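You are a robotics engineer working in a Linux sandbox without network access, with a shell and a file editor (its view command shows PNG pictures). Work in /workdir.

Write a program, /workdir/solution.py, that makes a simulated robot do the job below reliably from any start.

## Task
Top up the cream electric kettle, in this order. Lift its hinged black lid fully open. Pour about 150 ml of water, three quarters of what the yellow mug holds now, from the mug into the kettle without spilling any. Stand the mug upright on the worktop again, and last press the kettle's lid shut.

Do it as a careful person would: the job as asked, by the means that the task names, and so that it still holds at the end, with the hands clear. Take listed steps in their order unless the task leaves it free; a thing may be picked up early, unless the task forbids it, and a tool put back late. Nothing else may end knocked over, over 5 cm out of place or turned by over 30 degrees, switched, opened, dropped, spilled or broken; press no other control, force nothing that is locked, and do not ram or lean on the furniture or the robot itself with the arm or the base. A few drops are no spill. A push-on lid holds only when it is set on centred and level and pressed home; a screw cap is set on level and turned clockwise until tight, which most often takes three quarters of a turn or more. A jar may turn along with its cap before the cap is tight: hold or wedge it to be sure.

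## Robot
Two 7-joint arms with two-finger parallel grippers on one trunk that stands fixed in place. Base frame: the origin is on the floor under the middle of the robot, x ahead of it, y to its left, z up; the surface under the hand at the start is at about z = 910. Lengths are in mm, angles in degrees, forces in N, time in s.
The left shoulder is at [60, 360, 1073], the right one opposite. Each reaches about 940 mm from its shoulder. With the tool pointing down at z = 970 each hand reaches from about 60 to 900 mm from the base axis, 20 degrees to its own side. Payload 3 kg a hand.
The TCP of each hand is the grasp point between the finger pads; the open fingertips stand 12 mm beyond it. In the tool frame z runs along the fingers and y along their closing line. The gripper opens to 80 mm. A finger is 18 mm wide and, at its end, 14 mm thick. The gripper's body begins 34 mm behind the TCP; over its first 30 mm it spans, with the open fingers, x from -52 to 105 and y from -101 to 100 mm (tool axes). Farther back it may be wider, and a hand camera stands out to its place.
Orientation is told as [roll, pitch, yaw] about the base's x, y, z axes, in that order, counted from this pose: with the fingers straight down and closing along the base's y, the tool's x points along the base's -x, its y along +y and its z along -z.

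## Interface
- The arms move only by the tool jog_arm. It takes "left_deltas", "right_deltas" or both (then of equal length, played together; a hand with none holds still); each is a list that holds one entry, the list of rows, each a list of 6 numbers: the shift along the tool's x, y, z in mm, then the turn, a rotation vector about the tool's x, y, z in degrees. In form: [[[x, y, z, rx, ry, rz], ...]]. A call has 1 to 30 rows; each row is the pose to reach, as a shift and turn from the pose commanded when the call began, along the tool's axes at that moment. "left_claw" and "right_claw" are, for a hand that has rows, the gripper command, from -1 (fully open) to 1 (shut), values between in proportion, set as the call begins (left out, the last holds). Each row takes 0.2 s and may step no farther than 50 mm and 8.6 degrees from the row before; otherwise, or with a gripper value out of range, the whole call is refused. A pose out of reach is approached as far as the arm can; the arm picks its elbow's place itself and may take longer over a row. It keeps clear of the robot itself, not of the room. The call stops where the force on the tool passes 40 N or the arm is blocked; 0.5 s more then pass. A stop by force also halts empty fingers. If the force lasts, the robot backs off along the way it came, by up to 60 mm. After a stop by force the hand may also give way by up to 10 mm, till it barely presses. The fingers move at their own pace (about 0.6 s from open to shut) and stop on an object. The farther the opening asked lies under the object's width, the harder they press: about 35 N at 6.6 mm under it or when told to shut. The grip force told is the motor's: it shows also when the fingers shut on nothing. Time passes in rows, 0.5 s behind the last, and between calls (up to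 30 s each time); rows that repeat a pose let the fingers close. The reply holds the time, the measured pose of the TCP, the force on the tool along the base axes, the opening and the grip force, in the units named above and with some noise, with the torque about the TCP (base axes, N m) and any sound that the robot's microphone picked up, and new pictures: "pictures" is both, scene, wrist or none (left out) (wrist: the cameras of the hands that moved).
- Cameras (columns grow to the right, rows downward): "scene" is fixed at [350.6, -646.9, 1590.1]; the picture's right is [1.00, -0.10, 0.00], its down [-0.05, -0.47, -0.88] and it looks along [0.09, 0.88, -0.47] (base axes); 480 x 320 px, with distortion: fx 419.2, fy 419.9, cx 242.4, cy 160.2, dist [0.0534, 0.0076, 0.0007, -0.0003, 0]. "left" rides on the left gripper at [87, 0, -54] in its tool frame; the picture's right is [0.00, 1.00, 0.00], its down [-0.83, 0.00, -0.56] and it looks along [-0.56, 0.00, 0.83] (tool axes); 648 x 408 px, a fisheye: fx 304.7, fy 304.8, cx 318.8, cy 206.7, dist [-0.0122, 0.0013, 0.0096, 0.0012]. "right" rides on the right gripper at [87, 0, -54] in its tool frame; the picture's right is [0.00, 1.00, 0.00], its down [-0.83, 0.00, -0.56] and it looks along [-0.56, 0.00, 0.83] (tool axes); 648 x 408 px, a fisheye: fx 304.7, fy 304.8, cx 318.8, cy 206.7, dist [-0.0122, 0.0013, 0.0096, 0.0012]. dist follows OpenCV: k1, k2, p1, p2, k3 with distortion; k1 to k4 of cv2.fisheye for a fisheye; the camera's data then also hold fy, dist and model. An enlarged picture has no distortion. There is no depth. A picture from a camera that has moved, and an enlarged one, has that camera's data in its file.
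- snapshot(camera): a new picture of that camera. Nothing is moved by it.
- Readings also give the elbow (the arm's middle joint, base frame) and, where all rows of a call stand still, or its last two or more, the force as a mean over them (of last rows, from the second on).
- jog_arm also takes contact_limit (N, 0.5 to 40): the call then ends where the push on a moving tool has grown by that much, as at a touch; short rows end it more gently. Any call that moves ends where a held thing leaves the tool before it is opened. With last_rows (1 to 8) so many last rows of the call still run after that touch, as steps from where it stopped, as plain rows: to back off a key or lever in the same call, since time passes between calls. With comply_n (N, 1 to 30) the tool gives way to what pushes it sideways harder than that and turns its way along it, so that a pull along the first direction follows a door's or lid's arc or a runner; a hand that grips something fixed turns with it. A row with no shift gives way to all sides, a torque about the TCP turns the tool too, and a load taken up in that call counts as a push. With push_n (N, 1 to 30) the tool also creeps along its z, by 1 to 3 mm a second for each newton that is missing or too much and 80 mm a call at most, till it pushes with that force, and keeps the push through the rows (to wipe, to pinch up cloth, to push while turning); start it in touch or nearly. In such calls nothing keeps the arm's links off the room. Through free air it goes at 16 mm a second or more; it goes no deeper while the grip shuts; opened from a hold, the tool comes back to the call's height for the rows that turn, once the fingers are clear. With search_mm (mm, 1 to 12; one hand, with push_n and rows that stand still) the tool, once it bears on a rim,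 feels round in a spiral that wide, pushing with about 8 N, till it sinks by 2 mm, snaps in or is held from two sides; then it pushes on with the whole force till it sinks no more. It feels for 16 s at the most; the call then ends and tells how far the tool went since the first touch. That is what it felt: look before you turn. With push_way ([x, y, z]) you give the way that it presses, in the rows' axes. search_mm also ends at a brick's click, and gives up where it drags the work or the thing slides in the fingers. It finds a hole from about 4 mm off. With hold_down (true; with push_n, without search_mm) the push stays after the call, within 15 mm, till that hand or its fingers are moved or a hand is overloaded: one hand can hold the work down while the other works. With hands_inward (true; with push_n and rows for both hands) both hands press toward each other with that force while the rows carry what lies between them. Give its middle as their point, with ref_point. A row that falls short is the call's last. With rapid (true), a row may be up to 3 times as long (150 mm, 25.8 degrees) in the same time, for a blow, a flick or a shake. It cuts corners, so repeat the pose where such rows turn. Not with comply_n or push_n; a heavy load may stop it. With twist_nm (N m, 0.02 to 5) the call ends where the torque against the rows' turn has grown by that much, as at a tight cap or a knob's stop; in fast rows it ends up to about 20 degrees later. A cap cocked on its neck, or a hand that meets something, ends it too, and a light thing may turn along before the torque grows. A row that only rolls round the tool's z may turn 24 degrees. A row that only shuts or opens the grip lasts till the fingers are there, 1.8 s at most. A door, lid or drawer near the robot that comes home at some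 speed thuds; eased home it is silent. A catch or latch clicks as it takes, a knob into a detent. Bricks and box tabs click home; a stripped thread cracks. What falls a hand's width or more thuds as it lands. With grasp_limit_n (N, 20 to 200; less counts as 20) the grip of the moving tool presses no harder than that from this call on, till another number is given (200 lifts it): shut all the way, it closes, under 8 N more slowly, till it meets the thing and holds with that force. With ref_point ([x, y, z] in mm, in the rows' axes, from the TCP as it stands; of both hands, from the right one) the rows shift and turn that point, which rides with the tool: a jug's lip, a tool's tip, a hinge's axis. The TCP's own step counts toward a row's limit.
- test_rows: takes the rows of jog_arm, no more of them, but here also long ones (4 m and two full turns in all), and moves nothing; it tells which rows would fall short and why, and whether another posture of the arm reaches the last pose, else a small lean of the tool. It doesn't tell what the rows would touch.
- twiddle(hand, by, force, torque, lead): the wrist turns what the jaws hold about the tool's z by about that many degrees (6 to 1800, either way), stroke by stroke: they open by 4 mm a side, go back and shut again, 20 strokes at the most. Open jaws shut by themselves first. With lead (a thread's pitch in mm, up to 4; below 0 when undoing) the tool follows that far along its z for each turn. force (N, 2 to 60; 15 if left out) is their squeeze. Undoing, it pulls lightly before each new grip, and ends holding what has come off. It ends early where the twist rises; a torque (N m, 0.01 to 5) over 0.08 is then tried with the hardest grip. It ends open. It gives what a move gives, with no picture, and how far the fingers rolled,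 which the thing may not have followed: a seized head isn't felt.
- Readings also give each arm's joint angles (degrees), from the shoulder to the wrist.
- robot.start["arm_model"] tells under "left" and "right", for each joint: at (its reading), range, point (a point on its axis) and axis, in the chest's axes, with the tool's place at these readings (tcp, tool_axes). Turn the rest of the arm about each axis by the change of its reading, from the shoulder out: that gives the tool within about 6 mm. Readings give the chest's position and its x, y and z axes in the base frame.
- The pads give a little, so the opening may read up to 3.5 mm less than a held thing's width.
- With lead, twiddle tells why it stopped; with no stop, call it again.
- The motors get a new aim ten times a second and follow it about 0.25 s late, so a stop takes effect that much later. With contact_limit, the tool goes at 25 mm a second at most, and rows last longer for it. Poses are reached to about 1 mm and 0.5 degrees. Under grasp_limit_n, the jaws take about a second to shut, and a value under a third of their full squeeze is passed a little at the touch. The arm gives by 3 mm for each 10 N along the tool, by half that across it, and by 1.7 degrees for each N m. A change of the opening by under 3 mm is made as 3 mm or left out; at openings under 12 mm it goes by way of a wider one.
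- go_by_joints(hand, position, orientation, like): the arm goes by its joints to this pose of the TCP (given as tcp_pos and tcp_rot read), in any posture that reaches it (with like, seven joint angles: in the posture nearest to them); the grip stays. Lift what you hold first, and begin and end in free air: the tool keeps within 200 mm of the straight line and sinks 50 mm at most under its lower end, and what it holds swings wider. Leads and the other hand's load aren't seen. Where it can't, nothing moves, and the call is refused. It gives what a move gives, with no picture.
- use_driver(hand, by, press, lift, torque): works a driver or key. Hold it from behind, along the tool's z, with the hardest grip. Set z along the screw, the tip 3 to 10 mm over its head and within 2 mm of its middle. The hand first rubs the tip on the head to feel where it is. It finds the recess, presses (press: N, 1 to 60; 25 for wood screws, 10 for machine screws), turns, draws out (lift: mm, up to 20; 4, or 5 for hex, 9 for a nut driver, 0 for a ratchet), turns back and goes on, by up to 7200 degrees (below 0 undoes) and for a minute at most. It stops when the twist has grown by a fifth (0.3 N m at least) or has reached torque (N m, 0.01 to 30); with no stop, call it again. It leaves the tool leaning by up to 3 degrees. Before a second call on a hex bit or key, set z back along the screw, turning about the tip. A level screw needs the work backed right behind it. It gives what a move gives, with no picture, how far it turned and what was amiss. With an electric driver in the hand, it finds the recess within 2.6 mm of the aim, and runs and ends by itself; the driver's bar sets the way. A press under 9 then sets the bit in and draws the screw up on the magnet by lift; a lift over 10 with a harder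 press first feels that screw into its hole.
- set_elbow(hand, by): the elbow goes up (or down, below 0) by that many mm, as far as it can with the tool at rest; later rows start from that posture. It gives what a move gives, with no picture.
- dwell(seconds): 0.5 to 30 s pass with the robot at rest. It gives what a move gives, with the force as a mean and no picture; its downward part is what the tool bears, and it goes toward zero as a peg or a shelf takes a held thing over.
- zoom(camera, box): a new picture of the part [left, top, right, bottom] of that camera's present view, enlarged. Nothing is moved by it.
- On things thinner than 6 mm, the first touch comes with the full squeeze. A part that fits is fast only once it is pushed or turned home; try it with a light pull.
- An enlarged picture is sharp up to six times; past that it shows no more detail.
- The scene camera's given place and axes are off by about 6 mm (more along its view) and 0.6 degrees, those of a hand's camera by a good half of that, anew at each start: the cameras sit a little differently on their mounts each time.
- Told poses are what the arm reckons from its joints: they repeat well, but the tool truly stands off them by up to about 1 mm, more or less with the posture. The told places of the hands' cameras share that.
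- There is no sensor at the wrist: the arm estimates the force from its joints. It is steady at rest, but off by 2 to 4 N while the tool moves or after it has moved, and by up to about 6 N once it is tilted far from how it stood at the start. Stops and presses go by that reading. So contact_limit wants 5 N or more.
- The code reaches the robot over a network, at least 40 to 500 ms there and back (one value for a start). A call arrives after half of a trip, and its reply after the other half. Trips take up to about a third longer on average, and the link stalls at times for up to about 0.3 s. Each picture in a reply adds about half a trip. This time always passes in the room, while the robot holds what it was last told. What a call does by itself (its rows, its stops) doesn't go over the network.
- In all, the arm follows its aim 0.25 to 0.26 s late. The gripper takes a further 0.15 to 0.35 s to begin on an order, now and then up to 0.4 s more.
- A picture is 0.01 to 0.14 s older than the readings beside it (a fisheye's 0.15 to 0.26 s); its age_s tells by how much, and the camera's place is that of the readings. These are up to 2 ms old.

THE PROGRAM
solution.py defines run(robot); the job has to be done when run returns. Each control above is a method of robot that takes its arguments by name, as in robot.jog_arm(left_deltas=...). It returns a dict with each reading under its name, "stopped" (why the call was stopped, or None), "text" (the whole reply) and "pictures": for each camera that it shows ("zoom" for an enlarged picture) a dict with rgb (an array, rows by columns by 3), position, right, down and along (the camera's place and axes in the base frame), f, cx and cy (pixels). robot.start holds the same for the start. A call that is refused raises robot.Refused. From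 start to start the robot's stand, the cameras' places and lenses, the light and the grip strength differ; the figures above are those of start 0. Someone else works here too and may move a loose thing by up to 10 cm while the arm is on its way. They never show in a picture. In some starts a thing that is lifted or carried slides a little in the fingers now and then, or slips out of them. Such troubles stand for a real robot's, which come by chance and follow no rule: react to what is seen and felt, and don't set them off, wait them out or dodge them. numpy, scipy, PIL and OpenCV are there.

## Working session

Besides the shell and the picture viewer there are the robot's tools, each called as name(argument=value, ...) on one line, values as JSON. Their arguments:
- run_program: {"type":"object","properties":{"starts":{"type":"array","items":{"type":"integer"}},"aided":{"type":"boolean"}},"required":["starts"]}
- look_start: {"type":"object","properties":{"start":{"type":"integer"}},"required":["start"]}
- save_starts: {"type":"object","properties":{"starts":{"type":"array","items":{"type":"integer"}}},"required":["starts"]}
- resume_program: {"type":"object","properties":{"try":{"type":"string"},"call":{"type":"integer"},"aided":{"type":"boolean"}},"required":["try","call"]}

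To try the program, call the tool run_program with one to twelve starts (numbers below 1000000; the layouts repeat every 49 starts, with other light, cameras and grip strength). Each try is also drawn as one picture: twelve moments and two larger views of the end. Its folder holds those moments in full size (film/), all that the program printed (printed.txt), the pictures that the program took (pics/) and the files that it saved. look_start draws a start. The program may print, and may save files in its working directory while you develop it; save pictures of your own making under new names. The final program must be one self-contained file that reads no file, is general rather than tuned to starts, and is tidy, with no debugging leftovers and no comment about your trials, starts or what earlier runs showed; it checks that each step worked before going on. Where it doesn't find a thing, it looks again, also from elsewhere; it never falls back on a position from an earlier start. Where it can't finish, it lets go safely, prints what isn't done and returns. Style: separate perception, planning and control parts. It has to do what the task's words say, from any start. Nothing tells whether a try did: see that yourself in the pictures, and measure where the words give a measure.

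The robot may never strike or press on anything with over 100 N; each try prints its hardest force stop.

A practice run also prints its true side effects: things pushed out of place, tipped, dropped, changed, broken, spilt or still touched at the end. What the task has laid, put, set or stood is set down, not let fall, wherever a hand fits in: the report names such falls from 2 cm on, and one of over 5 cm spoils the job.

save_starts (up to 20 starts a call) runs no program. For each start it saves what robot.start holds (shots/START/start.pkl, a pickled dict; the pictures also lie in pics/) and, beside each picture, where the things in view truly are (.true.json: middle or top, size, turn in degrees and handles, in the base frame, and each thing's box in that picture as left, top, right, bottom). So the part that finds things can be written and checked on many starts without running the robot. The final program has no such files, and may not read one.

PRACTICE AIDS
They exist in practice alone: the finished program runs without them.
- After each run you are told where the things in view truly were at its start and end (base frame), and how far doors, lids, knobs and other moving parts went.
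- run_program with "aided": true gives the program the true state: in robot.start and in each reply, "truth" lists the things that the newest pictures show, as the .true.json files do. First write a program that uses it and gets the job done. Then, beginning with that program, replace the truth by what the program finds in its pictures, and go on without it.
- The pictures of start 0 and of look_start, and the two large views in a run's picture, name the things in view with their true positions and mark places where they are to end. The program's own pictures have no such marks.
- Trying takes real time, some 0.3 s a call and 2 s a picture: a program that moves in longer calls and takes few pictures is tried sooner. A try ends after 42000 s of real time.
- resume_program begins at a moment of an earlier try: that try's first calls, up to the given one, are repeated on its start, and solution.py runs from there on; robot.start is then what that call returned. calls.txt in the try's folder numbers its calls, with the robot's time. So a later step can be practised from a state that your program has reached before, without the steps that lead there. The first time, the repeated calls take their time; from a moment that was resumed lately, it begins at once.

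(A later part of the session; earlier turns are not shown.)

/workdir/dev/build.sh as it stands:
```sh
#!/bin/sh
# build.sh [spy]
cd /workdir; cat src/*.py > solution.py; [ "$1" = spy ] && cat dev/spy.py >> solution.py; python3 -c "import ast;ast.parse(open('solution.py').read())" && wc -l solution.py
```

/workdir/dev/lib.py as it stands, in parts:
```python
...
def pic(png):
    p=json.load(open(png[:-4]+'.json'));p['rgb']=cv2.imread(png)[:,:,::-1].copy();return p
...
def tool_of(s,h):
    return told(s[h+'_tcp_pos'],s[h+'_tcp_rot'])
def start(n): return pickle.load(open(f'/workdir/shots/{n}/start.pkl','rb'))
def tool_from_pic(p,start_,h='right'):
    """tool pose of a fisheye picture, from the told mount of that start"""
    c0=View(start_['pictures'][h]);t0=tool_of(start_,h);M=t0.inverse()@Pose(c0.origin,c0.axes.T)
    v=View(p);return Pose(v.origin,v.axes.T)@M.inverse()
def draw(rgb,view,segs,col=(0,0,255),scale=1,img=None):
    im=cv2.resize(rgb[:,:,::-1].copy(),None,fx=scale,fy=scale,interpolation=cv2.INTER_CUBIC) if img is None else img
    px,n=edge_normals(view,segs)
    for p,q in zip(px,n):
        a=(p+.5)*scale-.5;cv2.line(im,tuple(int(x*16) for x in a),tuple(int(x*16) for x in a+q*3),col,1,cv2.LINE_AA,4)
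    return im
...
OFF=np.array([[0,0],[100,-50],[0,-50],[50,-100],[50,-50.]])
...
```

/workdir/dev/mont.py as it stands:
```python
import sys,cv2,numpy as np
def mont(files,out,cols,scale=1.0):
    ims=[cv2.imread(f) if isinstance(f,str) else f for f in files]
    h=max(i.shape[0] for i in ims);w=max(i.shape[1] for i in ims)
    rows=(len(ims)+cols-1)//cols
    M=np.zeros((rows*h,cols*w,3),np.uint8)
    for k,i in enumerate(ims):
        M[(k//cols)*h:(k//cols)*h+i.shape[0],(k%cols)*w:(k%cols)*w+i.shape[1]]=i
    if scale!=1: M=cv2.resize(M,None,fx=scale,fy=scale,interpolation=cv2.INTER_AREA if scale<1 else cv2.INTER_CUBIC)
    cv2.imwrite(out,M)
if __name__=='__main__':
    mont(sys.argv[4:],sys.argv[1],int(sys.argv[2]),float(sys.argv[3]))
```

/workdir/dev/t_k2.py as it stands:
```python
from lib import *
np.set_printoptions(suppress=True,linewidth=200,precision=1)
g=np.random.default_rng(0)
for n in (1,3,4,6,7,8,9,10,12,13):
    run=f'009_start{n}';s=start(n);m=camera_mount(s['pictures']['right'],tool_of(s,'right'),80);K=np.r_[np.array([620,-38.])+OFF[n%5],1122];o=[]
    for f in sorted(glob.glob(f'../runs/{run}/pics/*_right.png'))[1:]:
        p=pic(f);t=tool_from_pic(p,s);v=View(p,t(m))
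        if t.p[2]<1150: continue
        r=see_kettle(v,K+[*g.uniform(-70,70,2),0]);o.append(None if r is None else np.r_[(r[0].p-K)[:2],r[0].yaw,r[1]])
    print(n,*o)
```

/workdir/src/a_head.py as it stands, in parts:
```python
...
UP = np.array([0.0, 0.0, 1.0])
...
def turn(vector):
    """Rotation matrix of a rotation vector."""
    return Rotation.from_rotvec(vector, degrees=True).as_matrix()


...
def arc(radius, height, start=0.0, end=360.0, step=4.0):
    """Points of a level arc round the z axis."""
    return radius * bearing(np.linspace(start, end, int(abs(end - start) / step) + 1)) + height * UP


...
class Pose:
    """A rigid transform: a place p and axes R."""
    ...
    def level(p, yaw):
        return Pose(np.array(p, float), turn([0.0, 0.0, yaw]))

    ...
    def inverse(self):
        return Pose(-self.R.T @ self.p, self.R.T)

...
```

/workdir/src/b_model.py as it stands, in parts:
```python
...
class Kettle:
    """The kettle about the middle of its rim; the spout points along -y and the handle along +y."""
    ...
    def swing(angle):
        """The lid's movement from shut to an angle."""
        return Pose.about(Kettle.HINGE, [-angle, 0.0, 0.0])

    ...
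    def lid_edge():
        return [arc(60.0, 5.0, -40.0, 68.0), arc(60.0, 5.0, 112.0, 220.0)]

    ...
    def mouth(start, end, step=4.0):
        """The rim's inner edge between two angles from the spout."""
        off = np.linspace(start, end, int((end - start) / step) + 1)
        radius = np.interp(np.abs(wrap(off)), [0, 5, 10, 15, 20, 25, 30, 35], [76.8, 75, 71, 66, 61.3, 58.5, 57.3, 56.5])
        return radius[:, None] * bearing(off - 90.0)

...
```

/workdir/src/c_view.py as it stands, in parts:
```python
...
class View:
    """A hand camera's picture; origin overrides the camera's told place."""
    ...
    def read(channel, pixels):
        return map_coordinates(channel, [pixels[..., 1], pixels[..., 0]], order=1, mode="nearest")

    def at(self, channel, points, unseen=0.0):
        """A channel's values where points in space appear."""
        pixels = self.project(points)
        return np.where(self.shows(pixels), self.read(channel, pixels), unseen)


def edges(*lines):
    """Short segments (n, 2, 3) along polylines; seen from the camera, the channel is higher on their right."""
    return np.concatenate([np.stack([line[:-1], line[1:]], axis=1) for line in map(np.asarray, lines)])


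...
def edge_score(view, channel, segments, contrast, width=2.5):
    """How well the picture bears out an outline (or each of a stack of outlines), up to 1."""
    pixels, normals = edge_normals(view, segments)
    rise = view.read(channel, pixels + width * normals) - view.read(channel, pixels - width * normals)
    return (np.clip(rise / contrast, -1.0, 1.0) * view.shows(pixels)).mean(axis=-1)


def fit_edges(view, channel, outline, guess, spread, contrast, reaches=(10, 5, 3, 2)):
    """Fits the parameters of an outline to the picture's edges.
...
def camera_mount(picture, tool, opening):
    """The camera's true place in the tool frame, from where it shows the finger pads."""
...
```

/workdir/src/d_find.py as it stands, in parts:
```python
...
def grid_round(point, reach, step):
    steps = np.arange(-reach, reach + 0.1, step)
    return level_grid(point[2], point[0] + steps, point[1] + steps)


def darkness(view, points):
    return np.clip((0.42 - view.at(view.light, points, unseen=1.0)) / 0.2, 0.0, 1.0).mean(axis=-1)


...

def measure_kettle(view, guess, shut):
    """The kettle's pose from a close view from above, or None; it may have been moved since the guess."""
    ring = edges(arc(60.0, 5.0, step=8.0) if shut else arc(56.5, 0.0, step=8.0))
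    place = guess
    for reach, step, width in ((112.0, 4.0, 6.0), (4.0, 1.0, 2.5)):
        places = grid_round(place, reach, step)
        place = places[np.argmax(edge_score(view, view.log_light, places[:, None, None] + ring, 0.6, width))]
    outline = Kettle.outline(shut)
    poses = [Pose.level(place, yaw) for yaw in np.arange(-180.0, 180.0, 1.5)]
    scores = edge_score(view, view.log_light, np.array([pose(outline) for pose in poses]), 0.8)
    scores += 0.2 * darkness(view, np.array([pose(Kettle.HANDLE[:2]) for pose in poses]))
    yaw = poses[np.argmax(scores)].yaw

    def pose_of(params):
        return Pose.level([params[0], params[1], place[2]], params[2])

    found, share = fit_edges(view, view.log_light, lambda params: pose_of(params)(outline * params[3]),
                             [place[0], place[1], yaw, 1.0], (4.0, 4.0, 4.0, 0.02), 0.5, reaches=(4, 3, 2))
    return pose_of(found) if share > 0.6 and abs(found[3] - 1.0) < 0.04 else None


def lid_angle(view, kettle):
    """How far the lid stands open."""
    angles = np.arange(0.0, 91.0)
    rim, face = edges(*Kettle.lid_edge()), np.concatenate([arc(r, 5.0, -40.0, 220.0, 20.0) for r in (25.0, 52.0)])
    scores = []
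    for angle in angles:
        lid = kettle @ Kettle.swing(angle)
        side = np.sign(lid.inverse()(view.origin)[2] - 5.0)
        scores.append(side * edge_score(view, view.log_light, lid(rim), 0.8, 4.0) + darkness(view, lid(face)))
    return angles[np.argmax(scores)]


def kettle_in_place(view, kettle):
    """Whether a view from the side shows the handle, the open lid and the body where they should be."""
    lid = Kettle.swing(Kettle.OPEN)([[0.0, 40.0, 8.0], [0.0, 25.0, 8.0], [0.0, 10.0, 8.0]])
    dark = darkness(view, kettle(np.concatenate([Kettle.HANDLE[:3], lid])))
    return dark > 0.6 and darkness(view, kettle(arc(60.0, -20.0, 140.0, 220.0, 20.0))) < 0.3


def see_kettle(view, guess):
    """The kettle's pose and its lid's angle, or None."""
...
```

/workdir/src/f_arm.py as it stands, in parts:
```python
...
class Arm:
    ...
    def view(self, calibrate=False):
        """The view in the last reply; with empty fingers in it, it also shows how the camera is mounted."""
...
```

```bash
cd /workdir/dev; cat > t_k3.py <<'EOF'
from lib import *
np.set_printoptions(suppress=True,linewidth=200,precision=2)
ims=[]
for n in (1,3,4,6,7,8,9,10,12,13):
    run=f'009_start{n}';s=start(n);m=camera_mount(s['pictures']['right'],tool_of(s,'right'),80);K=np.r_[np.array([620,-38.])+OFF[n%5],1122];o=[]
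    for f in sorted(glob.glob(f'../runs/{run}/pics/*_right.png'))[1:]:
        p=pic(f);t=tool_from_pic(p,s);v=View(p,t(m))
        if t.p[2]<1150: continue
        k,a=see_kettle(v,K);shut=a<30
        outline=Kettle.outline(shut);yaws=np.arange(-180,180,1.5)
        poses=[Pose.level(k.p if abs(k.yaw)<20 else K,y) for y in yaws]
        sc=edge_score(v,v.log_light,np.array([q(outline) for q in poses]),0.8)
        dk=darkness(v,np.array([q(Kettle.HANDLE[:2]) for q in poses]))
        near=np.abs(yaws)<15
        print(n,os.path.basename(f),shut,'near',sc[near].max().round(2),yaws[near][sc[near].argmax()],dk[near].max().round(2),'far',sc[~near].max().round(2),yaws[~near][sc[~near].argmax()],'comb far',(sc+.2*dk)[~near].max().round(2),yaws[~near][(sc+.2*dk)[~near].argmax()])
        if n==6: ims.append(draw(p['rgb'],v,Pose.level(K,0)(outline)))
cv2.imwrite('m1.png',np.vstack([np.hstack(ims[:2]),np.hstack(ims[2:4])]))
EOF
python3 t_k3.py
```

```text
1 008_right.png True near 0.91 0.0 1.0 far 0.75 -175.5 comb far 0.9 178.5
1 010_right.png True near 0.79 0.0 1.0 far 0.53 -171.0 comb far 0.7 -15.0
1 032_right.png False near 0.85 1.5 1.0 far 0.67 -180.0 comb far 0.86 -15.0
1 038_right.png False near 0.83 1.5 1.0 far 0.65 -15.0 comb far 0.85 -15.0
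1 053_right.png True near 0.91 1.5 1.0 far 0.75 -175.5 comb far 0.87 -180.0
3 008_right.png True near 0.94 0.0 1.0 far 0.75 -178.5 comb far 0.88 -15.0
3 011_right.png True near 0.91 0.0 1.0 far 0.58 -171.0 comb far 0.77 -15.0
3 034_right.png False near 0.77 0.0 1.0 far 0.62 -115.5 comb far 0.76 -25.5
3 041_right.png False near 0.79 0.0 1.0 far 0.62 -115.5 comb far 0.78 -16.5
3 055_right.png True near 0.93 1.5 1.0 far 0.73 -178.5 comb far 0.85 -15.0
4 008_right.png True near 0.95 0.0 1.0 far 0.68 -175.5 comb far 0.79 -172.5
4 010_right.png True near 0.88 0.0 1.0 far 0.6 -171.0 comb far 0.77 -15.0
4 033_right.png False near 0.82 0.0 1.0 far 0.65 -15.0 comb far 0.85 -15.0
4 039_right.png False near 0.85 0.0 1.0 far 0.65 -15.0 comb far 0.85 -15.0
4 054_right.png True near 0.92 0.0 1.0 far 0.76 -175.5 comb far 0.84 -180.0
6 008_right.png True near 0.9 0.0 1.0 far 0.74 -175.5 comb far 0.84 178.5Traceback (most recent call last):
  File "/workdir/dev/t_k3.py", line 9, in <module>
    k,a=see_kettle(v,K);shut=a<30
    ^^^
TypeError: cannot unpack non-iterable NoneType object
```

View /workdir/dev/m1.png

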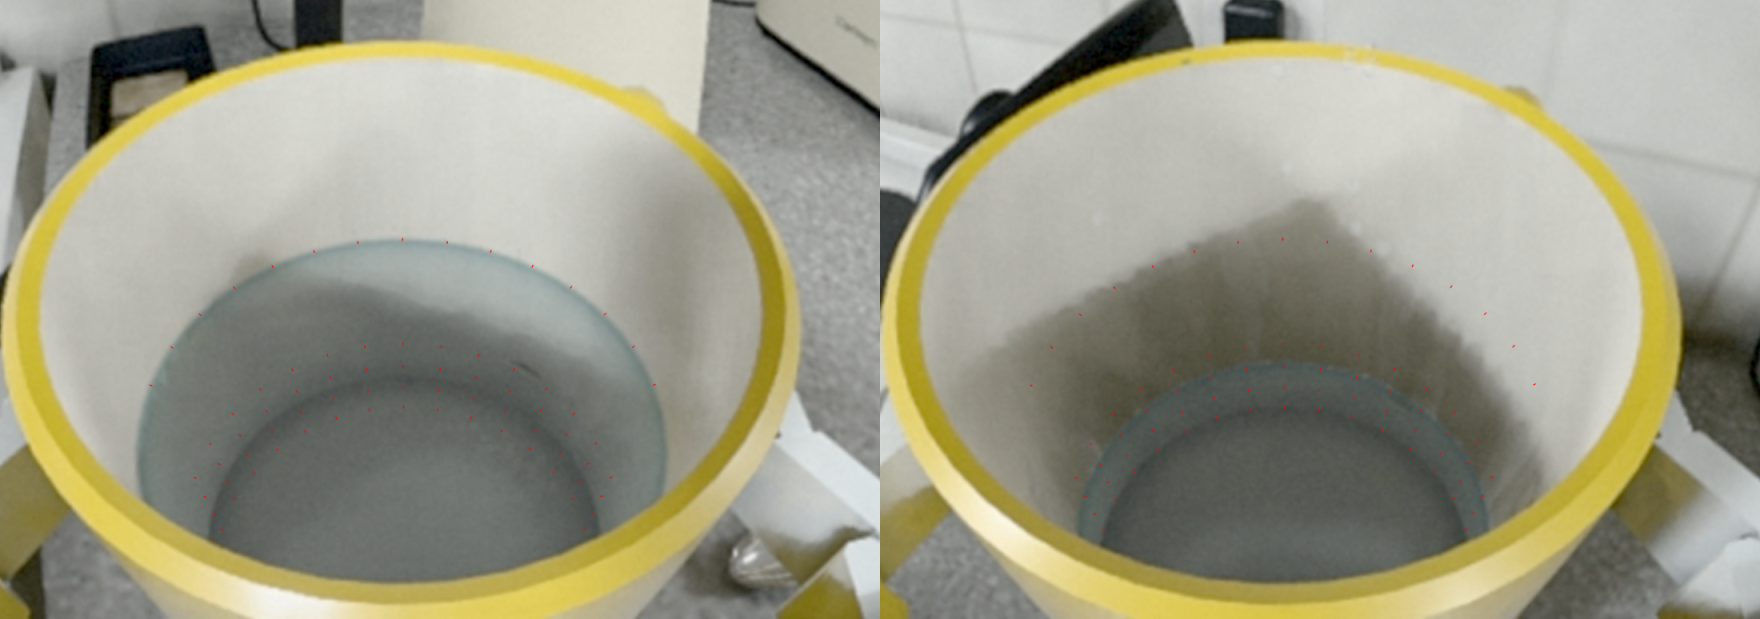

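```bash
cd /workdir/dev; cat > t_k4.py <<'EOF'
from lib import *
np.set_printoptions(suppress=True,linewidth=200,precision=2)
ims=[]
for n in (6,1):
    run=f'009_start{n}';s=start(n);m=camera_mount(s['pictures']['right'],tool_of(s,'right'),80);K=np.r_[np.array([620,-38.])+OFF[n%5],1122];o=[]
    fs=[f for f in sorted(glob.glob(f'../runs/{run}/pics/*_right.png'))[1:]]
    for f in fs[:2]:
        p=pic(f);t=tool_from_pic(p,s);v=View(p,t(m))
        ring = edges(arc(60.0, 5.0, step=8.0));place=K
        for reach, step, width in ((112.0, 4.0, 6.0), (4.0, 1.0, 2.5)):
            places = grid_round(place, reach, step)
            sc=edge_score(v, v.log_light, places[:, None, None] + ring, 0.6, width)
            place = places[np.argmax(sc)];print(n,f[-13:],place-K,sc.max())
        ims.append(draw(p['rgb'],v,Pose.level(K,0)(Kettle.outline(True))))
cv2.imwrite('m1.png',np.vstack([np.hstack(ims[:2]),np.hstack(ims[2:4])]))
EOF
python3 t_k4.py
```

```text
6 008_right.png [0. 0. 0.] 0.8736548
6 008_right.png [-1. -1.  0.] 0.7053408
6 011_right.png [0. 0. 0.] 0.72514683
6 011_right.png [-2.  2.  0.] 0.4904897
1 008_right.png [-4.  0.  0.] 0.89343125
1 008_right.png [ 0. -2.  0.] 0.69711506
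1 010_right.png [0. 0. 0.] 0.67731595
1 010_right.png [ 0. -3.  0.] 0.5129675
```

View /workdir/dev/m1.png

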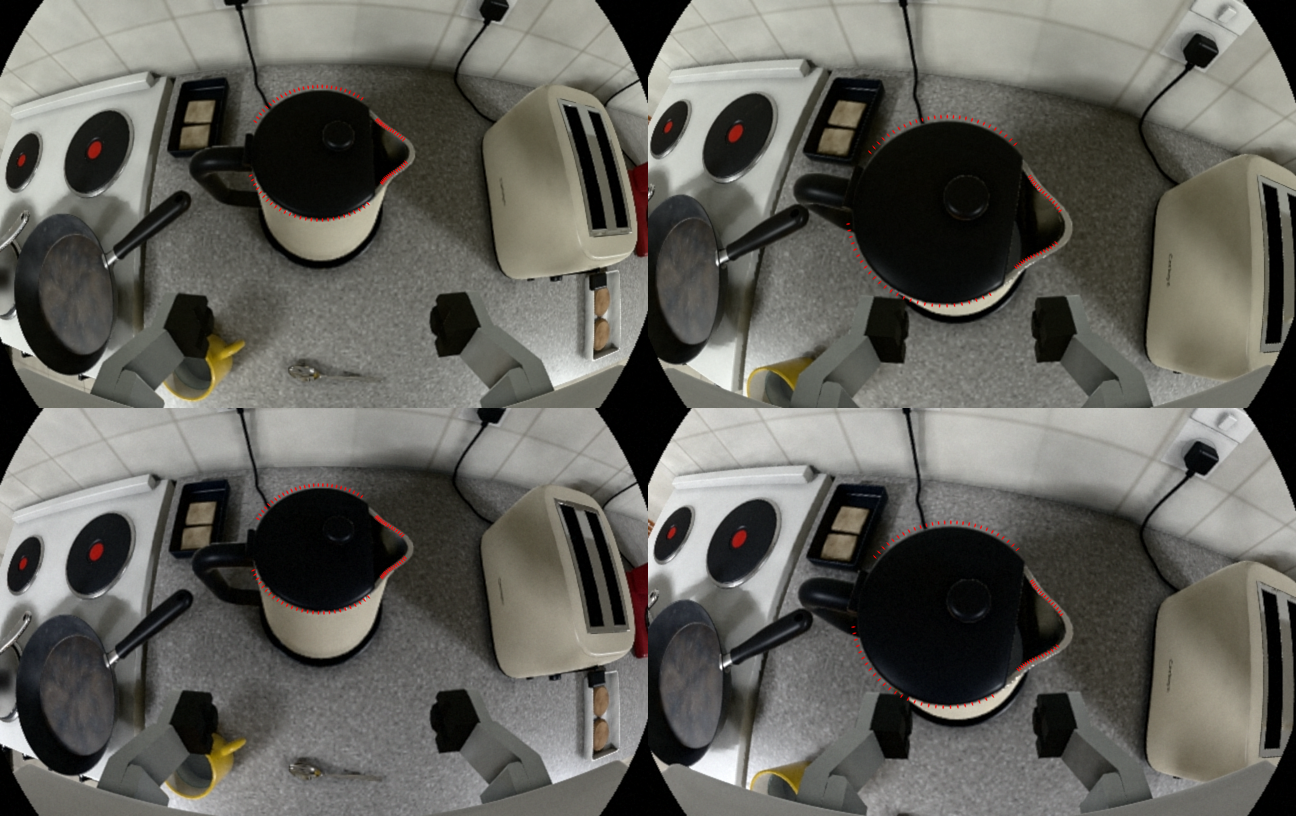

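```bash
cd /workdir; python3 - <<'EOF'
s=open('src/d_find.py').read()
a=s.index('def measure_kettle'); b=s.index('def lid_angle')
new='''def measure_kettle(view, guess, shut):
    """The kettle's pose from a close view from above, or None; it may have been moved since the guess."""
    ring = edges(arc(60.0, 5.0, step=8.0) if shut else arc(56.5, 0.0, step=8.0))
    places = grid_round(guess, 112.0, 4.0)
    places = grid_round(places[np.argmax(edge_score(view, view.log_light, places[:, None, None] + ring, 0.6, 6.0))], 4.5, 1.5)
    outline, yaws = Kettle.outline(shut), np.arange(-60.0, 60.1, 2.0)
    scores = [edge_score(view, view.log_light, places[:, None, None] + outline @ turn(yaw * UP).T, 0.8) for yaw in yaws]
    yaw, place = np.unravel_index(np.argmax(scores), np.shape(scores))

    def pose_of(params):
        return Pose.level([params[0], params[1], guess[2]], params[2])

    found, share = fit_edges(view, view.log_light, lambda params: pose_of(params)(outline * params[3]),
                             [*places[place, :2], yaws[yaw], 1.0], (4.0, 4.0, 4.0, 0.02), 0.5, reaches=(4, 3, 2))
    kettle = pose_of(found)
    if DEBUG: print(round(share,2),round(found[3],3),end=' ')
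    return kettle if share > 0.6 and abs(found[3] - 1.0) < 0.04 and darkness(view, kettle(Kettle.HANDLE[:2])) > 0.4 else None


'''
open('src/d_find.py','w').write(s[:a]+new+s[b:])
EOF
cd dev; sed -i 's/^from lib import \*/from lib import *\nimport lib; lib.DEBUG=1/' t_k2.py; python3 t_k2.py
```

```text
1.0 0.975 0.97 0.974 0.74 0.944 0.89 0.977 0.57 0.977 0.91 0.976 1.0 0.976 1 [-1.2 -0.8  1.4  0. ] [-1.1 -1.6  0.9  0. ] [-0.1 -1.3  1.4 81. ] [-0.1 -1.1  1.7 80. ] [ 0.6 -0.6  2.7  0. ]
0.99 0.989 0.98 0.989 0.73 0.949 0.86 0.99 0.76 0.949 0.9 0.99 0.98 0.987 3 [2.7 1.1 1.4 0. ] [2.  0.8 1.1 1. ] [ 3.2  0.8  1.  81. ] [ 3.   0.7  1.  81. ] [3.1 1.3 2.4 0. ]
1.0 0.978 1.0 0.979 0.69 0.937 0.84 0.978 0.55 0.976 0.89 0.978 1.0 0.977 4 [-0.6 -0.7  1.5  0. ] [-0.3 -0.7  0.5  0. ] [-0.5  0.6  0.7 80. ] [-0.4  0.5  0.5 81. ] [0.  0.4 1.4 0. ]
1.0 0.973 1.0 0.973 0.71 0.941 0.91 0.974 0.48 0.972 0.83 0.974 0.97 0.974 6 [-1.7 -1.3  1.4  0. ] [-1.1 -2.   1.   0. ] [-1.2 -1.2  1.3 80. ] [-1.3 -1.1  1.4 80. ] [-0.8 -0.7  2.4  0. ]
1.0 0.973 1.0 0.969 0.63 0.947 0.87 0.975 0.71 0.944 0.91 0.976 1.0 0.974 7 [0.2 1.7 2.  0. ] [-0.6  1.2  1.   0. ] [ 0.8  1.5  1.9 81. ] [ 0.8  1.5  1.8 81. ] [3.  1.4 3.4 0. ]
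0.98 0.979 0.98 0.978 0.83 0.944 0.91 0.98 0.74 0.94 0.88 0.979 0.97 0.978 8 [-0.4 -1.1  1.6  0. ] [-0.2 -2.   0.9  0. ] [ 0.9 -0.8  0.8 80. ] [ 0.6 -1.   1.2 80. ] [ 0.9 -0.2  2.3  0. ]
1.0 0.969 0.99 0.973 0.71 0.932 0.88 0.97 0.52 0.97 0.88 0.97 1.0 0.969 9 [-0.5 -0.1  1.   0. ] [-0.2 -0.3  0.8  0. ] [-0.7  1.1  0.7 80. ] [-0.8  0.9  0.6 80. ] [-0.6  1.5  1.1  0. ]
1.0 0.975 0.92 0.976 0.53 0.99 0.92 0.977 0.72 0.952 0.91 0.977 1.0 0.975 10 [0.7 1.2 2.  0. ] [0.7 0.7 1.  0. ] [ 1.2  0.6  2.1 81. ] [ 1.   0.6  2.1 81. ] [2.5 0.6 3.3 0. ]
1.0 0.983 0.99 0.981 0.6 0.99 0.91 0.987 0.71 0.957 0.92 0.985 1.0 0.983 12 [ 1.9 -0.   1.2  0. ] [ 1.4 -0.   0.5  0. ] [ 2.1  0.   0.4 81. ] [ 2.2 -0.1  0.4 80. ] [3.  0.3 1.7 0. ]
0.93 0.988 0.98 0.989 0.76 0.947 0.86 0.989 0.8 0.946 0.87 0.989 0.93 0.987 13 [ 1.8 -1.2  0.4  0. ] [ 1.7 -1.1 -0.   1. ] [ 2.4  0.4 -0.4 80. ] [ 2.   0.5 -0.5 80. ] [0.5 0.3 0.1 0. ]
```

```bash
cd /workdir; python3 - <<'EOF'
s=open('src/b_model.py').read()
s=s.replace("[arc(60.0, 5.0, -40.0, 68.0), arc(60.0, 5.0, 112.0, 220.0)]","[arc(58.8, 5.0, -40.0, 68.0), arc(58.8, 5.0, 112.0, 220.0)]")
s=s.replace("[76.8, 75, 71, 66, 61.3, 58.5, 57.3, 56.5]","[75.3, 73.5, 69.6, 64.7, 60, 57.3, 56.2, 55.4]")
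open('src/b_model.py','w').write(s)
s=open('src/d_find.py').read()
s=s.replace("arc(60.0, 5.0, step=8.0) if shut else arc(56.5, 0.0, step=8.0)","arc(58.8, 5.0, step=8.0) if shut else arc(55.4, 0.0, step=8.0)")
open('src/d_find.py','w').write(s)
EOF
cd dev; python3 t_k2.py; cd ..; sed -i '/if DEBUG/d' src/d_find.py; dev/build.sh spy
```

```text
1.0 0.995 0.97 0.993 0.69 0.954 0.89 0.996 0.7 0.953 0.91 0.996 1.0 0.995 1 [-1.2 -0.8  1.5  2. ] [-1.1 -1.7  0.9  1. ] [-0.1 -1.4  1.4 81. ] [-0.1 -1.1  1.6 80. ] [ 0.6 -0.6  2.7  3. ]
0.99 1.009 0.98 1.008 0.71 0.967 0.72 0.966 0.98 1.008 3 [2.7 1.1 1.5 0. ] [2.  0.7 1.1 0. ] [-1.1 -0.   3.7  1. ] [-1.4  0.   3.7  1. ] [3.1 1.3 2.4 1. ]
1.0 0.998 1.0 0.998 0.73 0.953 0.84 0.997 0.67 0.954 0.89 0.997 1.0 0.996 4 [-0.6 -0.7  1.6  1. ] [-0.4 -0.7  0.5  0. ] [-0.5  0.6  0.7  0. ] [-0.4  0.4  0.5 81. ] [-0.   0.4  1.4  1. ]
1.0 0.992 1.0 0.993 0.71 0.96 0.91 0.993 0.78 0.95 0.83 0.993 0.97 0.993 6 [-1.8 -1.4  1.4  2. ] [-1.1 -2.   1.   1. ] [-1.2 -1.3  1.3 81. ] [-1.3 -1.1  1.4 81. ] [-0.9 -0.7  2.4  3. ]
1.0 0.993 1.0 0.988 0.66 0.966 0.67 0.959 0.91 0.995 1.0 0.994 7 [0.2 1.7 2.  0. ] [-0.6  1.1  1.   0. ] [-3.3 -1.1  7.3  0. ] [ 0.8  1.5  1.8 81. ] [2.9 1.4 3.4 0. ]
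0.98 0.998 0.98 0.997 0.83 0.963 0.76 0.958 0.88 0.999 0.97 0.997 8 [-0.4 -1.2  1.6  2. ] [-0.2 -2.   1.   0. ] [-3.3 -2.5  5.5  0. ] [ 0.6 -1.   1.3 81. ] [ 0.9 -0.3  2.3  2. ]
1.0 0.988 0.99 0.992 0.73 0.949 0.88 0.99 0.73 0.949 0.88 0.989 1.0 0.988 9 [-0.6 -0.1  1.1  2. ] [-0.2 -0.3  0.8  0. ] [-0.6  1.1  0.7 80. ] [-0.8  0.9  0.6  0. ] [-0.6  1.5  1.2  0. ]
1.0 0.995 0.92 0.996 0.67 0.97 0.69 0.971 1.0 0.994 10 [0.6 1.2 2.  1. ] [0.7 0.6 1.  0. ] [-2.8 -2.1  7.3  0. ] [-3.3 -2.   7.7  0. ] [2.5 0.6 3.3 2. ]
1.0 1.003 0.99 1.001 0.67 0.977 0.72 0.975 1.0 1.002 12 [ 1.9 -0.   1.2  1. ] [ 1.4 -0.1  0.5  0. ] [-2.  -2.4  5.6  0. ] [-1.8 -2.5  5.3  0. ] [2.9 0.3 1.8 1. ]
0.93 1.008 0.98 1.009 0.76 0.965 0.8 0.965 0.93 1.006 13 [ 1.7 -1.2  0.5  2. ] [ 1.7 -1.1 -0.   0. ] [-2.1  0.   2.3  1. ] [-2.  -0.4  2.3  0. ] [0.5 0.2 0.2 2. ]
995 solution.py
```

```bash
cd /workdir/dev; cat > t_k5.py <<'EOF'
from lib import *
np.set_printoptions(suppress=True,linewidth=200,precision=2)
ims=[]
for n in (4,10,13):
    run=f'009_start{n}';s=start(n);m=camera_mount(s['pictures']['right'],tool_of(s,'right'),80);K=np.r_[np.array([620,-38.])+OFF[n%5],1122];o=[]
    fs=[f for f in sorted(glob.glob(f'../runs/{run}/pics/*_right.png'))[1:]]
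    for f in (fs[0],fs[2]):
        p=pic(f);t=tool_from_pic(p,s);v=View(p,t(m));k=Pose.level(K,0)
        ang=0 if f==fs[0] else 82
        im=draw(p['rgb'],v,(k@Kettle.swing(ang))(edges(*Kettle.lid_edge())),scale=3)
        ims.append(im[60:760,450:1350])
cv2.imwrite('m1.png',cv2.resize(np.vstack([np.hstack(ims[0::2]),np.hstack(ims[1::2])]),None,fx=.7,fy=.7,interpolation=cv2.INTER_AREA))
EOF
python3 t_k5.py
```

```text
(no output)
```

View /workdir/dev/m1.png

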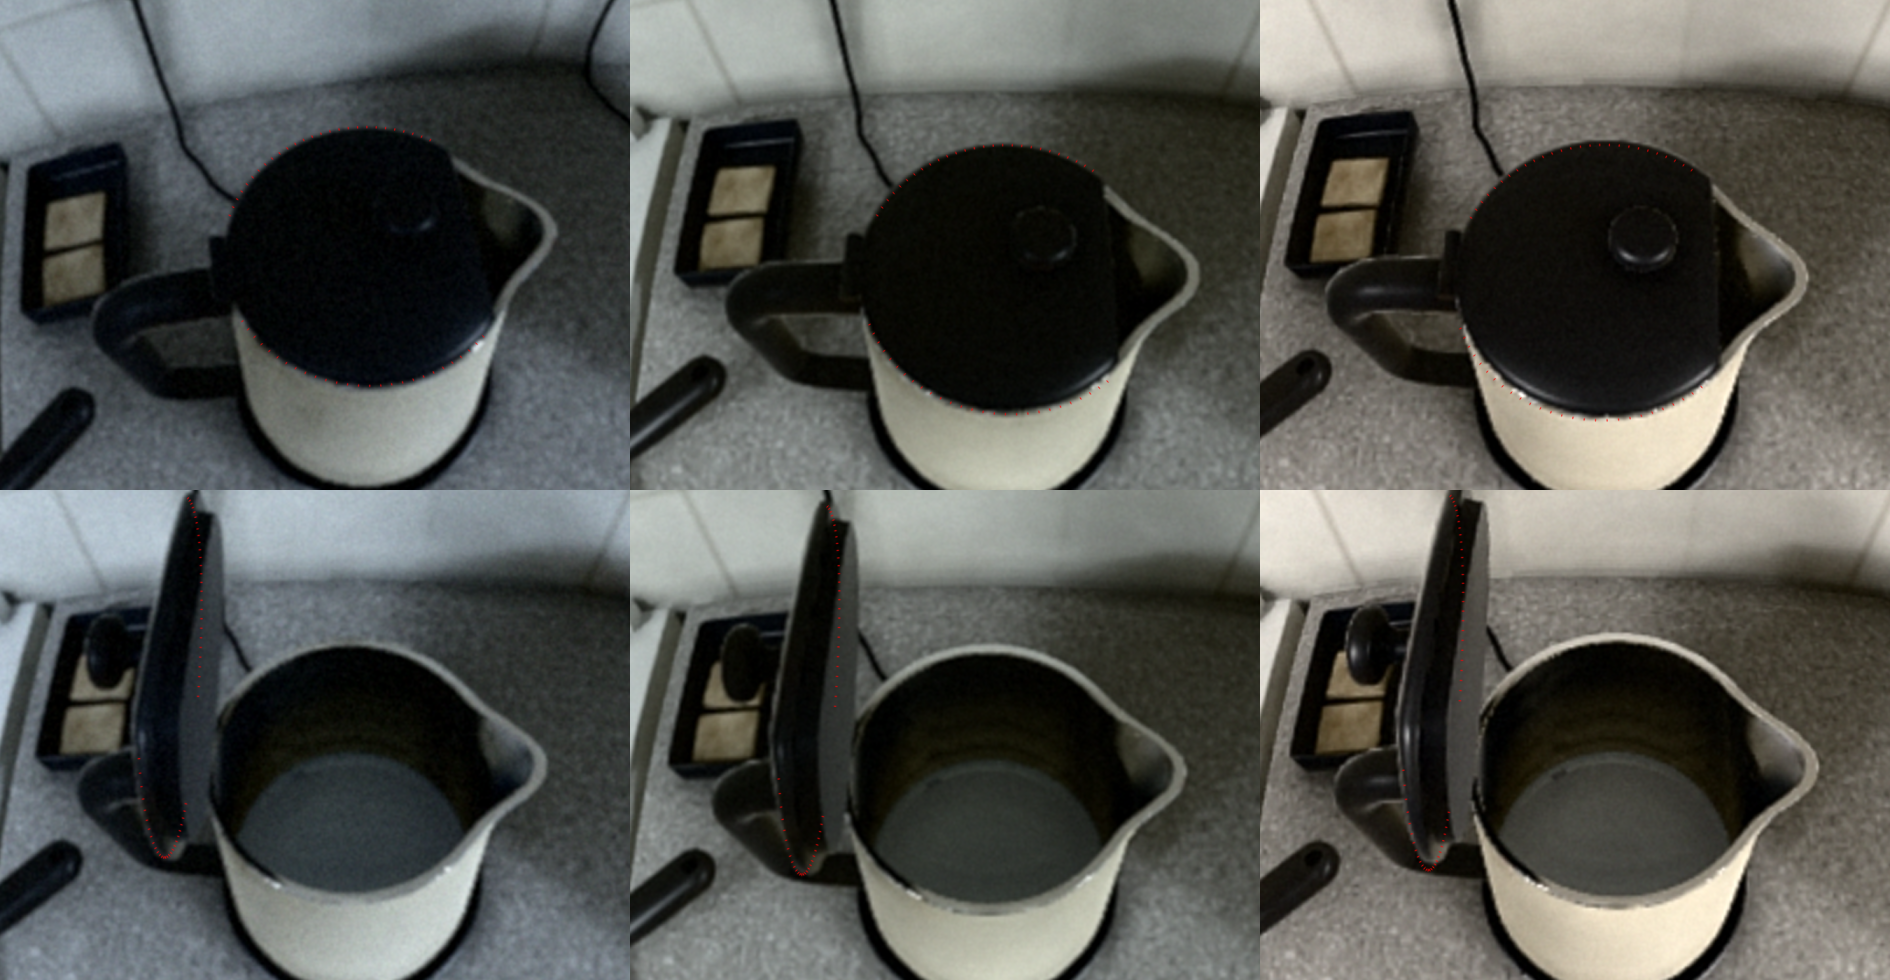

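```bash
cd /workdir/dev; cat > t_k6.py <<'EOF'
from lib import *
np.set_printoptions(suppress=True,linewidth=220,precision=2)
tip=np.array([[x,y,5.] for x in (-36,-18,0,18,36) for y in (-30,-15,0)])
for n in (1,3,4,6,7,8,9,10,12,13):
    run=f'009_start{n}';s=start(n);m=camera_mount(s['pictures']['right'],tool_of(s,'right'),80);K=np.r_[np.array([620,-38.])+OFF[n%5],1122];o=[]
    fs=[f for f in sorted(glob.glob(f'../runs/{run}/pics/*_right.png'))[1:]]
    for f in (fs[0],fs[2]):
        p=pic(f);t=tool_from_pic(p,s);v=View(p,t(m));k=measure_kettle(v,K,f==fs[0])
        print(n,'shut' if f==fs[0] else 'open',np.array([darkness(v,(k@Kettle.swing(a))(tip)) for a in (0,10,20,30,35,40,45,50,55,60,65,70,74,78,82,86,90)]),
          np.median(v.at(v.light,k(tip))).round(2),np.median(v.at(v.light,k(arc(57,0,-40,40)))).round(2))
EOF
python3 t_k6.py
```

```text
1 shut [1.   1.   0.93 0.8  0.74 0.73 0.67 0.6  0.6  0.53 0.4  0.46 0.41 0.2  0.36 0.61 0.51] 0.03 0.04
1 open [0.96 0.9  0.83 0.7  0.71 0.65 0.59 0.59 0.53 0.47 0.4  0.35 0.57 1.   0.99 0.85 0.73] 0.07 0.56
3 shut [1.   1.   0.95 0.85 0.8  0.75 0.73 0.67 0.6  0.53 0.58 0.49 0.41 0.42 0.62 0.72 0.65] 0.04 0.06
3 open [0.87 0.82 0.81 0.64 0.66 0.67 0.59 0.57 0.52 0.47 0.4  0.4  0.45 0.96 1.   0.87 0.76] 0.1 0.48
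4 shut [1.   1.   0.99 0.89 0.83 0.82 0.75 0.67 0.6  0.53 0.53 0.42 0.38 0.32 0.32 0.37 0.25] 0.03 0.03
4 open [0.92 0.86 0.81 0.68 0.68 0.66 0.58 0.58 0.53 0.4  0.53 0.36 0.7  1.   1.   0.85 0.73] 0.1 0.49
6 shut [1.   1.   0.93 0.81 0.8  0.73 0.73 0.67 0.6  0.53 0.43 0.33 0.37 0.18 0.46 0.64 0.6 ] 0.04 0.05
6 open [0.95 0.89 0.83 0.68 0.7  0.64 0.59 0.6  0.53 0.45 0.41 0.33 0.61 1.   1.   0.85 0.73] 0.09 0.64
7 shut [1.   1.   0.97 0.8  0.8  0.73 0.67 0.6  0.6  0.57 0.48 0.43 0.51 0.61 0.67 0.54 0.61] 0.04 0.05
7 open [0.92 0.86 0.83 0.67 0.68 0.63 0.58 0.58 0.53 0.4  0.53 0.58 0.83 1.   1.   0.78 0.73] 0.09 0.66
8 shut [1.   1.   0.94 0.8  0.8  0.73 0.67 0.6  0.6  0.53 0.54 0.47 0.37 0.46 0.62 0.61 0.57] 0.04 0.06
8 open [0.93 0.87 0.84 0.68 0.69 0.64 0.59 0.58 0.53 0.4  0.5  0.35 0.64 1.   0.95 0.87 0.73] 0.09 0.62
9 shut [1.   1.   0.96 0.85 0.8  0.73 0.73 0.67 0.6  0.53 0.54 0.39 0.35 0.27 0.58 0.69 0.62] 0.04 0.04
9 open [0.94 0.89 0.84 0.71 0.69 0.69 0.6  0.59 0.53 0.44 0.53 0.54 0.79 1.   1.   0.77 0.73] 0.11 0.45
10 shut [1.   1.   0.98 0.87 0.82 0.76 0.73 0.67 0.6  0.54 0.47 0.42 0.34 0.4  0.28 0.53 0.65] 0.03 0.05
10 open [0.95 0.88 0.86 0.69 0.69 0.7  0.63 0.59 0.54 0.47 0.42 0.4  0.65 0.99 1.   0.87 0.75] 0.09 0.62
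12 shut [1.   1.   1.   0.91 0.84 0.79 0.74 0.68 0.61 0.54 0.47 0.53 0.54 0.53 0.47 0.62 0.66] 0.03 0.04
12 open [0.98 0.91 0.91 0.74 0.71 0.71 0.62 0.6  0.53 0.47 0.54 0.48 0.81 1.   1.   0.87 0.76] 0.06 0.55
13 shut [1.   1.   0.96 0.85 0.8  0.73 0.73 0.67 0.6  0.53 0.53 0.46 0.35 0.38 0.59 0.64 0.57] 0.06 0.08
13 open [0.86 0.82 0.77 0.62 0.65 0.6  0.55 0.55 0.53 0.43 0.4  0.26 0.37 0.99 0.97 0.84 0.7 ] 0.1 0.51
```

```bash
cd /workdir; python3 - <<'EOF'
s=open('src/d_find.py').read()
a=s.index('def lid_angle'); b=s.index('def kettle_in_place')
new='''def rim_is_bare(view, kettle):
    """Whether the light far rim shows, which the black lid hides till it is half open."""
    across = np.array([arc(radius, 0.0, -30.0, 30.0) for radius in np.arange(50.0, 60.1, 1.0)])
    return np.median(view.at(view.light, kettle(across)).max(axis=0)) > 0.25


def lid_angle(view, kettle):
    """How far the lid stands open."""
    angles = np.arange(40.0, 91.0) if rim_is_bare(view, kettle) else np.arange(0.0, 61.0)
    rim, face = edges(*Kettle.lid_edge()), np.concatenate([arc(r, 5.0, -40.0, 220.0, 20.0) for r in (25.0, 52.0)])
    scores = []
    for angle in angles:
        lid = kettle @ Kettle.swing(angle)
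        side = np.sign(lid.inverse()(view.origin)[2] - 5.0)
        scores.append(side * edge_score(view, view.log_light, lid(rim), 0.8, 4.0) + darkness(view, lid(face)))
    return angles[np.argmax(scores)]


'''
open('src/d_find.py','w').write(s[:a]+new+s[b:])
EOF
cd dev; python3 t_k2.py
```

```text
1 [-1.2 -0.8  1.5  2. ] [-1.1 -1.7  0.9  1. ] [-0.1 -1.4  1.4 81. ] [-0.1 -1.1  1.6 80. ] [ 0.6 -0.6  2.7  3. ]
3 [2.7 1.1 1.5 0. ] [2.  0.7 1.1 0. ] [-1.1 -0.   3.7  1. ] [-1.4  0.   3.7  1. ] [3.1 1.3 2.4 1. ]
4 [-0.6 -0.7  1.6  1. ] [-0.4 -0.7  0.5  0. ] [-0.5  0.6  0.7 80. ] [-0.4  0.4  0.5 81. ] [-0.   0.4  1.4  1. ]
6 [-1.8 -1.4  1.4  2. ] [-1.1 -2.   1.   1. ] [-1.2 -1.3  1.3 81. ] [-1.3 -1.1  1.4 81. ] [-0.9 -0.7  2.4  3. ]
7 [0.2 1.7 2.  0. ] [-0.6  1.1  1.   0. ] [ 0.7  1.5  2.  81. ] [ 0.8  1.5  1.8 81. ] [2.9 1.4 3.4 0. ]
8 [-0.4 -1.2  1.6  2. ] [-0.2 -2.   1.   0. ] [ 0.9 -0.8  0.8 80. ] [ 0.6 -1.   1.3 81. ] [ 0.9 -0.3  2.3  2. ]
9 [-0.6 -0.1  1.1  2. ] [-0.2 -0.3  0.8  0. ] [-0.6  1.1  0.7 80. ] [-0.8  0.9  0.6 80. ] [-0.6  1.5  1.2  0. ]
10 [0.6 1.2 2.  1. ] [0.7 0.6 1.  0. ] [ 1.2  0.6  2.  81. ] [ 1.   0.6  2.1 90. ] [2.5 0.6 3.3 2. ]
12 [ 1.9 -0.   1.2  1. ] [ 1.4 -0.1  0.5  0. ] [-2.  -2.4  5.6  0. ] [ 2.2 -0.   0.4 81. ] [2.9 0.3 1.8 1. ]
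13 [ 1.7 -1.2  0.5  2. ] [ 1.7 -1.1 -0.   0. ] [-2.1  0.   2.3  1. ] [ 2.   0.5 -0.6 80. ] [0.5 0.2 0.2 2. ]
```

```bash
cd /workdir/dev; cat > t_k7.py <<'EOF'
from lib import *
import lib
np.set_printoptions(suppress=True,linewidth=220,precision=2)
fe=lib.fit_edges;last=[0]
def spy(*a,**k):
    r=fe(*a,**k);last[0]=r;return r
lib.fit_edges=spy
for n in (1,3,4,6,7,8,9,10,12,13):
    run=f'009_start{n}';s=start(n);m=camera_mount(s['pictures']['right'],tool_of(s,'right'),80);K=np.r_[np.array([620,-38.])+OFF[n%5],1122];o=[]
    fs=[f for f in sorted(glob.glob(f'../runs/{run}/pics/*_right.png'))[1:]]
    for f in (fs[0],fs[2]):
        p=pic(f);t=tool_from_pic(p,s);v=View(p,t(m));o=[]
        for shut in (True,False):
            measure_kettle(v,K,shut);x,sh=last[0];k=Pose.level([x[0],x[1],1122],x[2])
            across=np.array([arc(r,0.,-30.,30.) for r in np.arange(50,76.1,2.)]);prof=np.median(v.at(v.light,k(across)),axis=1)
            o+=[round(sh,2),round(x[3],3),prof]
        print(n,'shut' if f==fs[0] else 'open',*o)
EOF
python3 t_k7.py
```

```text
1 shut 1.0 0.995 [0.03 0.03 0.03 0.04 0.04 0.04 0.17 0.49 0.63 0.62 0.62 0.62 0.61 0.6 ] 0.64 1.036 [0.03 0.03 0.04 0.04 0.05 0.17 0.5  0.63 0.62 0.61 0.61 0.6  0.61 0.63]
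1 open 0.67 0.953 [0.01 0.01 0.01 0.01 0.07 0.36 0.72 0.75 0.65 0.62 0.62 0.64 0.64 0.63] 0.88 0.997 [0.01 0.01 0.07 0.36 0.71 0.75 0.64 0.62 0.63 0.64 0.63 0.63 0.63 0.64]
3 shut 0.99 1.008 [0.05 0.05 0.05 0.05 0.06 0.06 0.12 0.34 0.48 0.48 0.5  0.5  0.49 0.49] 0.53 1.034 [0.05 0.05 0.05 0.05 0.06 0.06 0.08 0.27 0.48 0.49 0.51 0.5  0.51 0.51]
3 open 0.7 0.967 [0.02 0.02 0.03 0.03 0.05 0.24 0.71 0.84 0.6  0.49 0.5  0.5  0.52 0.51] 0.86 1.01 [0.03 0.03 0.04 0.23 0.73 0.84 0.59 0.48 0.5  0.51 0.51 0.51 0.51 0.51]
4 shut 1.0 0.998 [0.03 0.03 0.03 0.04 0.04 0.05 0.15 0.35 0.46 0.47 0.48 0.48 0.48 0.48] 0.7 1.04 [0.03 0.03 0.03 0.04 0.07 0.18 0.38 0.46 0.47 0.48 0.48 0.48 0.48 0.5 ]
4 open 0.73 0.953 [0.02 0.02 0.02 0.02 0.05 0.3  0.57 0.58 0.54 0.55 0.56 0.58 0.58 0.57] 0.84 0.997 [0.02 0.02 0.06 0.32 0.58 0.58 0.55 0.55 0.57 0.58 0.57 0.56 0.55 0.56]
6 shut 1.0 0.992 [0.04 0.04 0.04 0.05 0.05 0.07 0.26 0.54 0.62 0.63 0.63 0.62 0.62 0.62] 0.63 1.035 [0.04 0.04 0.05 0.05 0.07 0.23 0.55 0.62 0.63 0.63 0.62 0.62 0.63 0.61]
6 open 0.74 0.953 [0.01 0.02 0.02 0.03 0.08 0.43 0.77 0.77 0.64 0.61 0.62 0.64 0.64 0.64] 0.91 0.993 [0.02 0.03 0.09 0.44 0.78 0.75 0.62 0.61 0.63 0.63 0.63 0.62 0.63 0.63]
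7 shut 1.0 0.993 [0.04 0.04 0.05 0.05 0.06 0.07 0.19 0.4  0.48 0.48 0.47 0.48 0.48 0.47] 0.56 1.022 [0.04 0.05 0.05 0.05 0.06 0.07 0.19 0.41 0.48 0.47 0.47 0.49 0.47 0.48]
7 open 0.64 0.966 [0.02 0.02 0.02 0.02 0.05 0.38 0.77 0.79 0.59 0.48 0.48 0.5  0.49 0.48] 0.87 0.994 [0.02 0.02 0.08 0.44 0.79 0.77 0.53 0.47 0.48 0.49 0.49 0.49 0.48 0.48]
8 shut 0.97 0.998 [0.05 0.05 0.05 0.05 0.06 0.07 0.16 0.39 0.51 0.5  0.5  0.5  0.49 0.49] 0.6 1.044 [0.05 0.05 0.06 0.06 0.11 0.3  0.49 0.5  0.49 0.49 0.48 0.49 0.5  0.5 ]
8 open 0.83 0.963 [0.01 0.01 0.02 0.02 0.05 0.34 0.75 0.78 0.58 0.5  0.5  0.52 0.52 0.52] 0.91 1.0 [0.02 0.02 0.06 0.39 0.79 0.77 0.54 0.49 0.51 0.52 0.52 0.5  0.52 0.52]
9 shut 1.0 0.988 [0.04 0.04 0.04 0.04 0.05 0.08 0.25 0.46 0.55 0.56 0.55 0.56 0.56 0.56] 0.62 1.032 [0.04 0.04 0.04 0.05 0.07 0.19 0.42 0.53 0.56 0.56 0.56 0.56 0.55 0.56]
9 open 0.73 0.949 [0.01 0.02 0.03 0.03 0.1  0.33 0.5  0.52 0.55 0.55 0.55 0.56 0.57 0.56] 0.88 0.99 [0.03 0.03 0.1  0.36 0.5  0.53 0.54 0.54 0.55 0.56 0.56 0.55 0.54 0.54]
10 shut 1.0 0.995 [0.04 0.04 0.04 0.04 0.05 0.06 0.19 0.41 0.47 0.49 0.49 0.49 0.49 0.49] 0.7 1.037 [0.04 0.04 0.04 0.05 0.06 0.18 0.42 0.48 0.49 0.49 0.49 0.5  0.49 0.48]
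10 open 0.64 0.97 [0.02 0.02 0.02 0.03 0.08 0.39 0.73 0.76 0.58 0.5  0.5  0.52 0.53 0.53] 0.92 0.996 [0.02 0.02 0.08 0.42 0.76 0.74 0.54 0.49 0.51 0.52 0.52 0.52 0.52 0.52]
12 shut 1.0 1.003 [0.03 0.03 0.03 0.04 0.04 0.04 0.11 0.33 0.4  0.41 0.42 0.41 0.42 0.42] 0.61 1.019 [0.03 0.03 0.03 0.03 0.04 0.04 0.05 0.17 0.38 0.42 0.42 0.42 0.43 0.43]
12 open 0.69 0.977 [0.01 0.02 0.02 0.02 0.05 0.29 0.74 0.78 0.53 0.43 0.44 0.44 0.46 0.47] 0.91 1.006 [0.02 0.02 0.04 0.3  0.75 0.77 0.5  0.42 0.44 0.45 0.46 0.46 0.45 0.46]
13 shut 0.93 1.008 [0.07 0.07 0.07 0.08 0.08 0.08 0.14 0.37 0.52 0.53 0.53 0.52 0.52 0.53] 0.56 1.025 [0.07 0.07 0.07 0.07 0.08 0.08 0.09 0.2  0.47 0.53 0.54 0.53 0.54 0.54]
13 open 0.76 0.965 [0.02 0.02 0.02 0.02 0.03 0.2  0.67 0.86 0.67 0.54 0.52 0.54 0.53 0.53] 0.86 1.008 [0.02 0.02 0.03 0.27 0.72 0.86 0.62 0.52 0.51 0.53 0.53 0.52 0.52 0.52]
```

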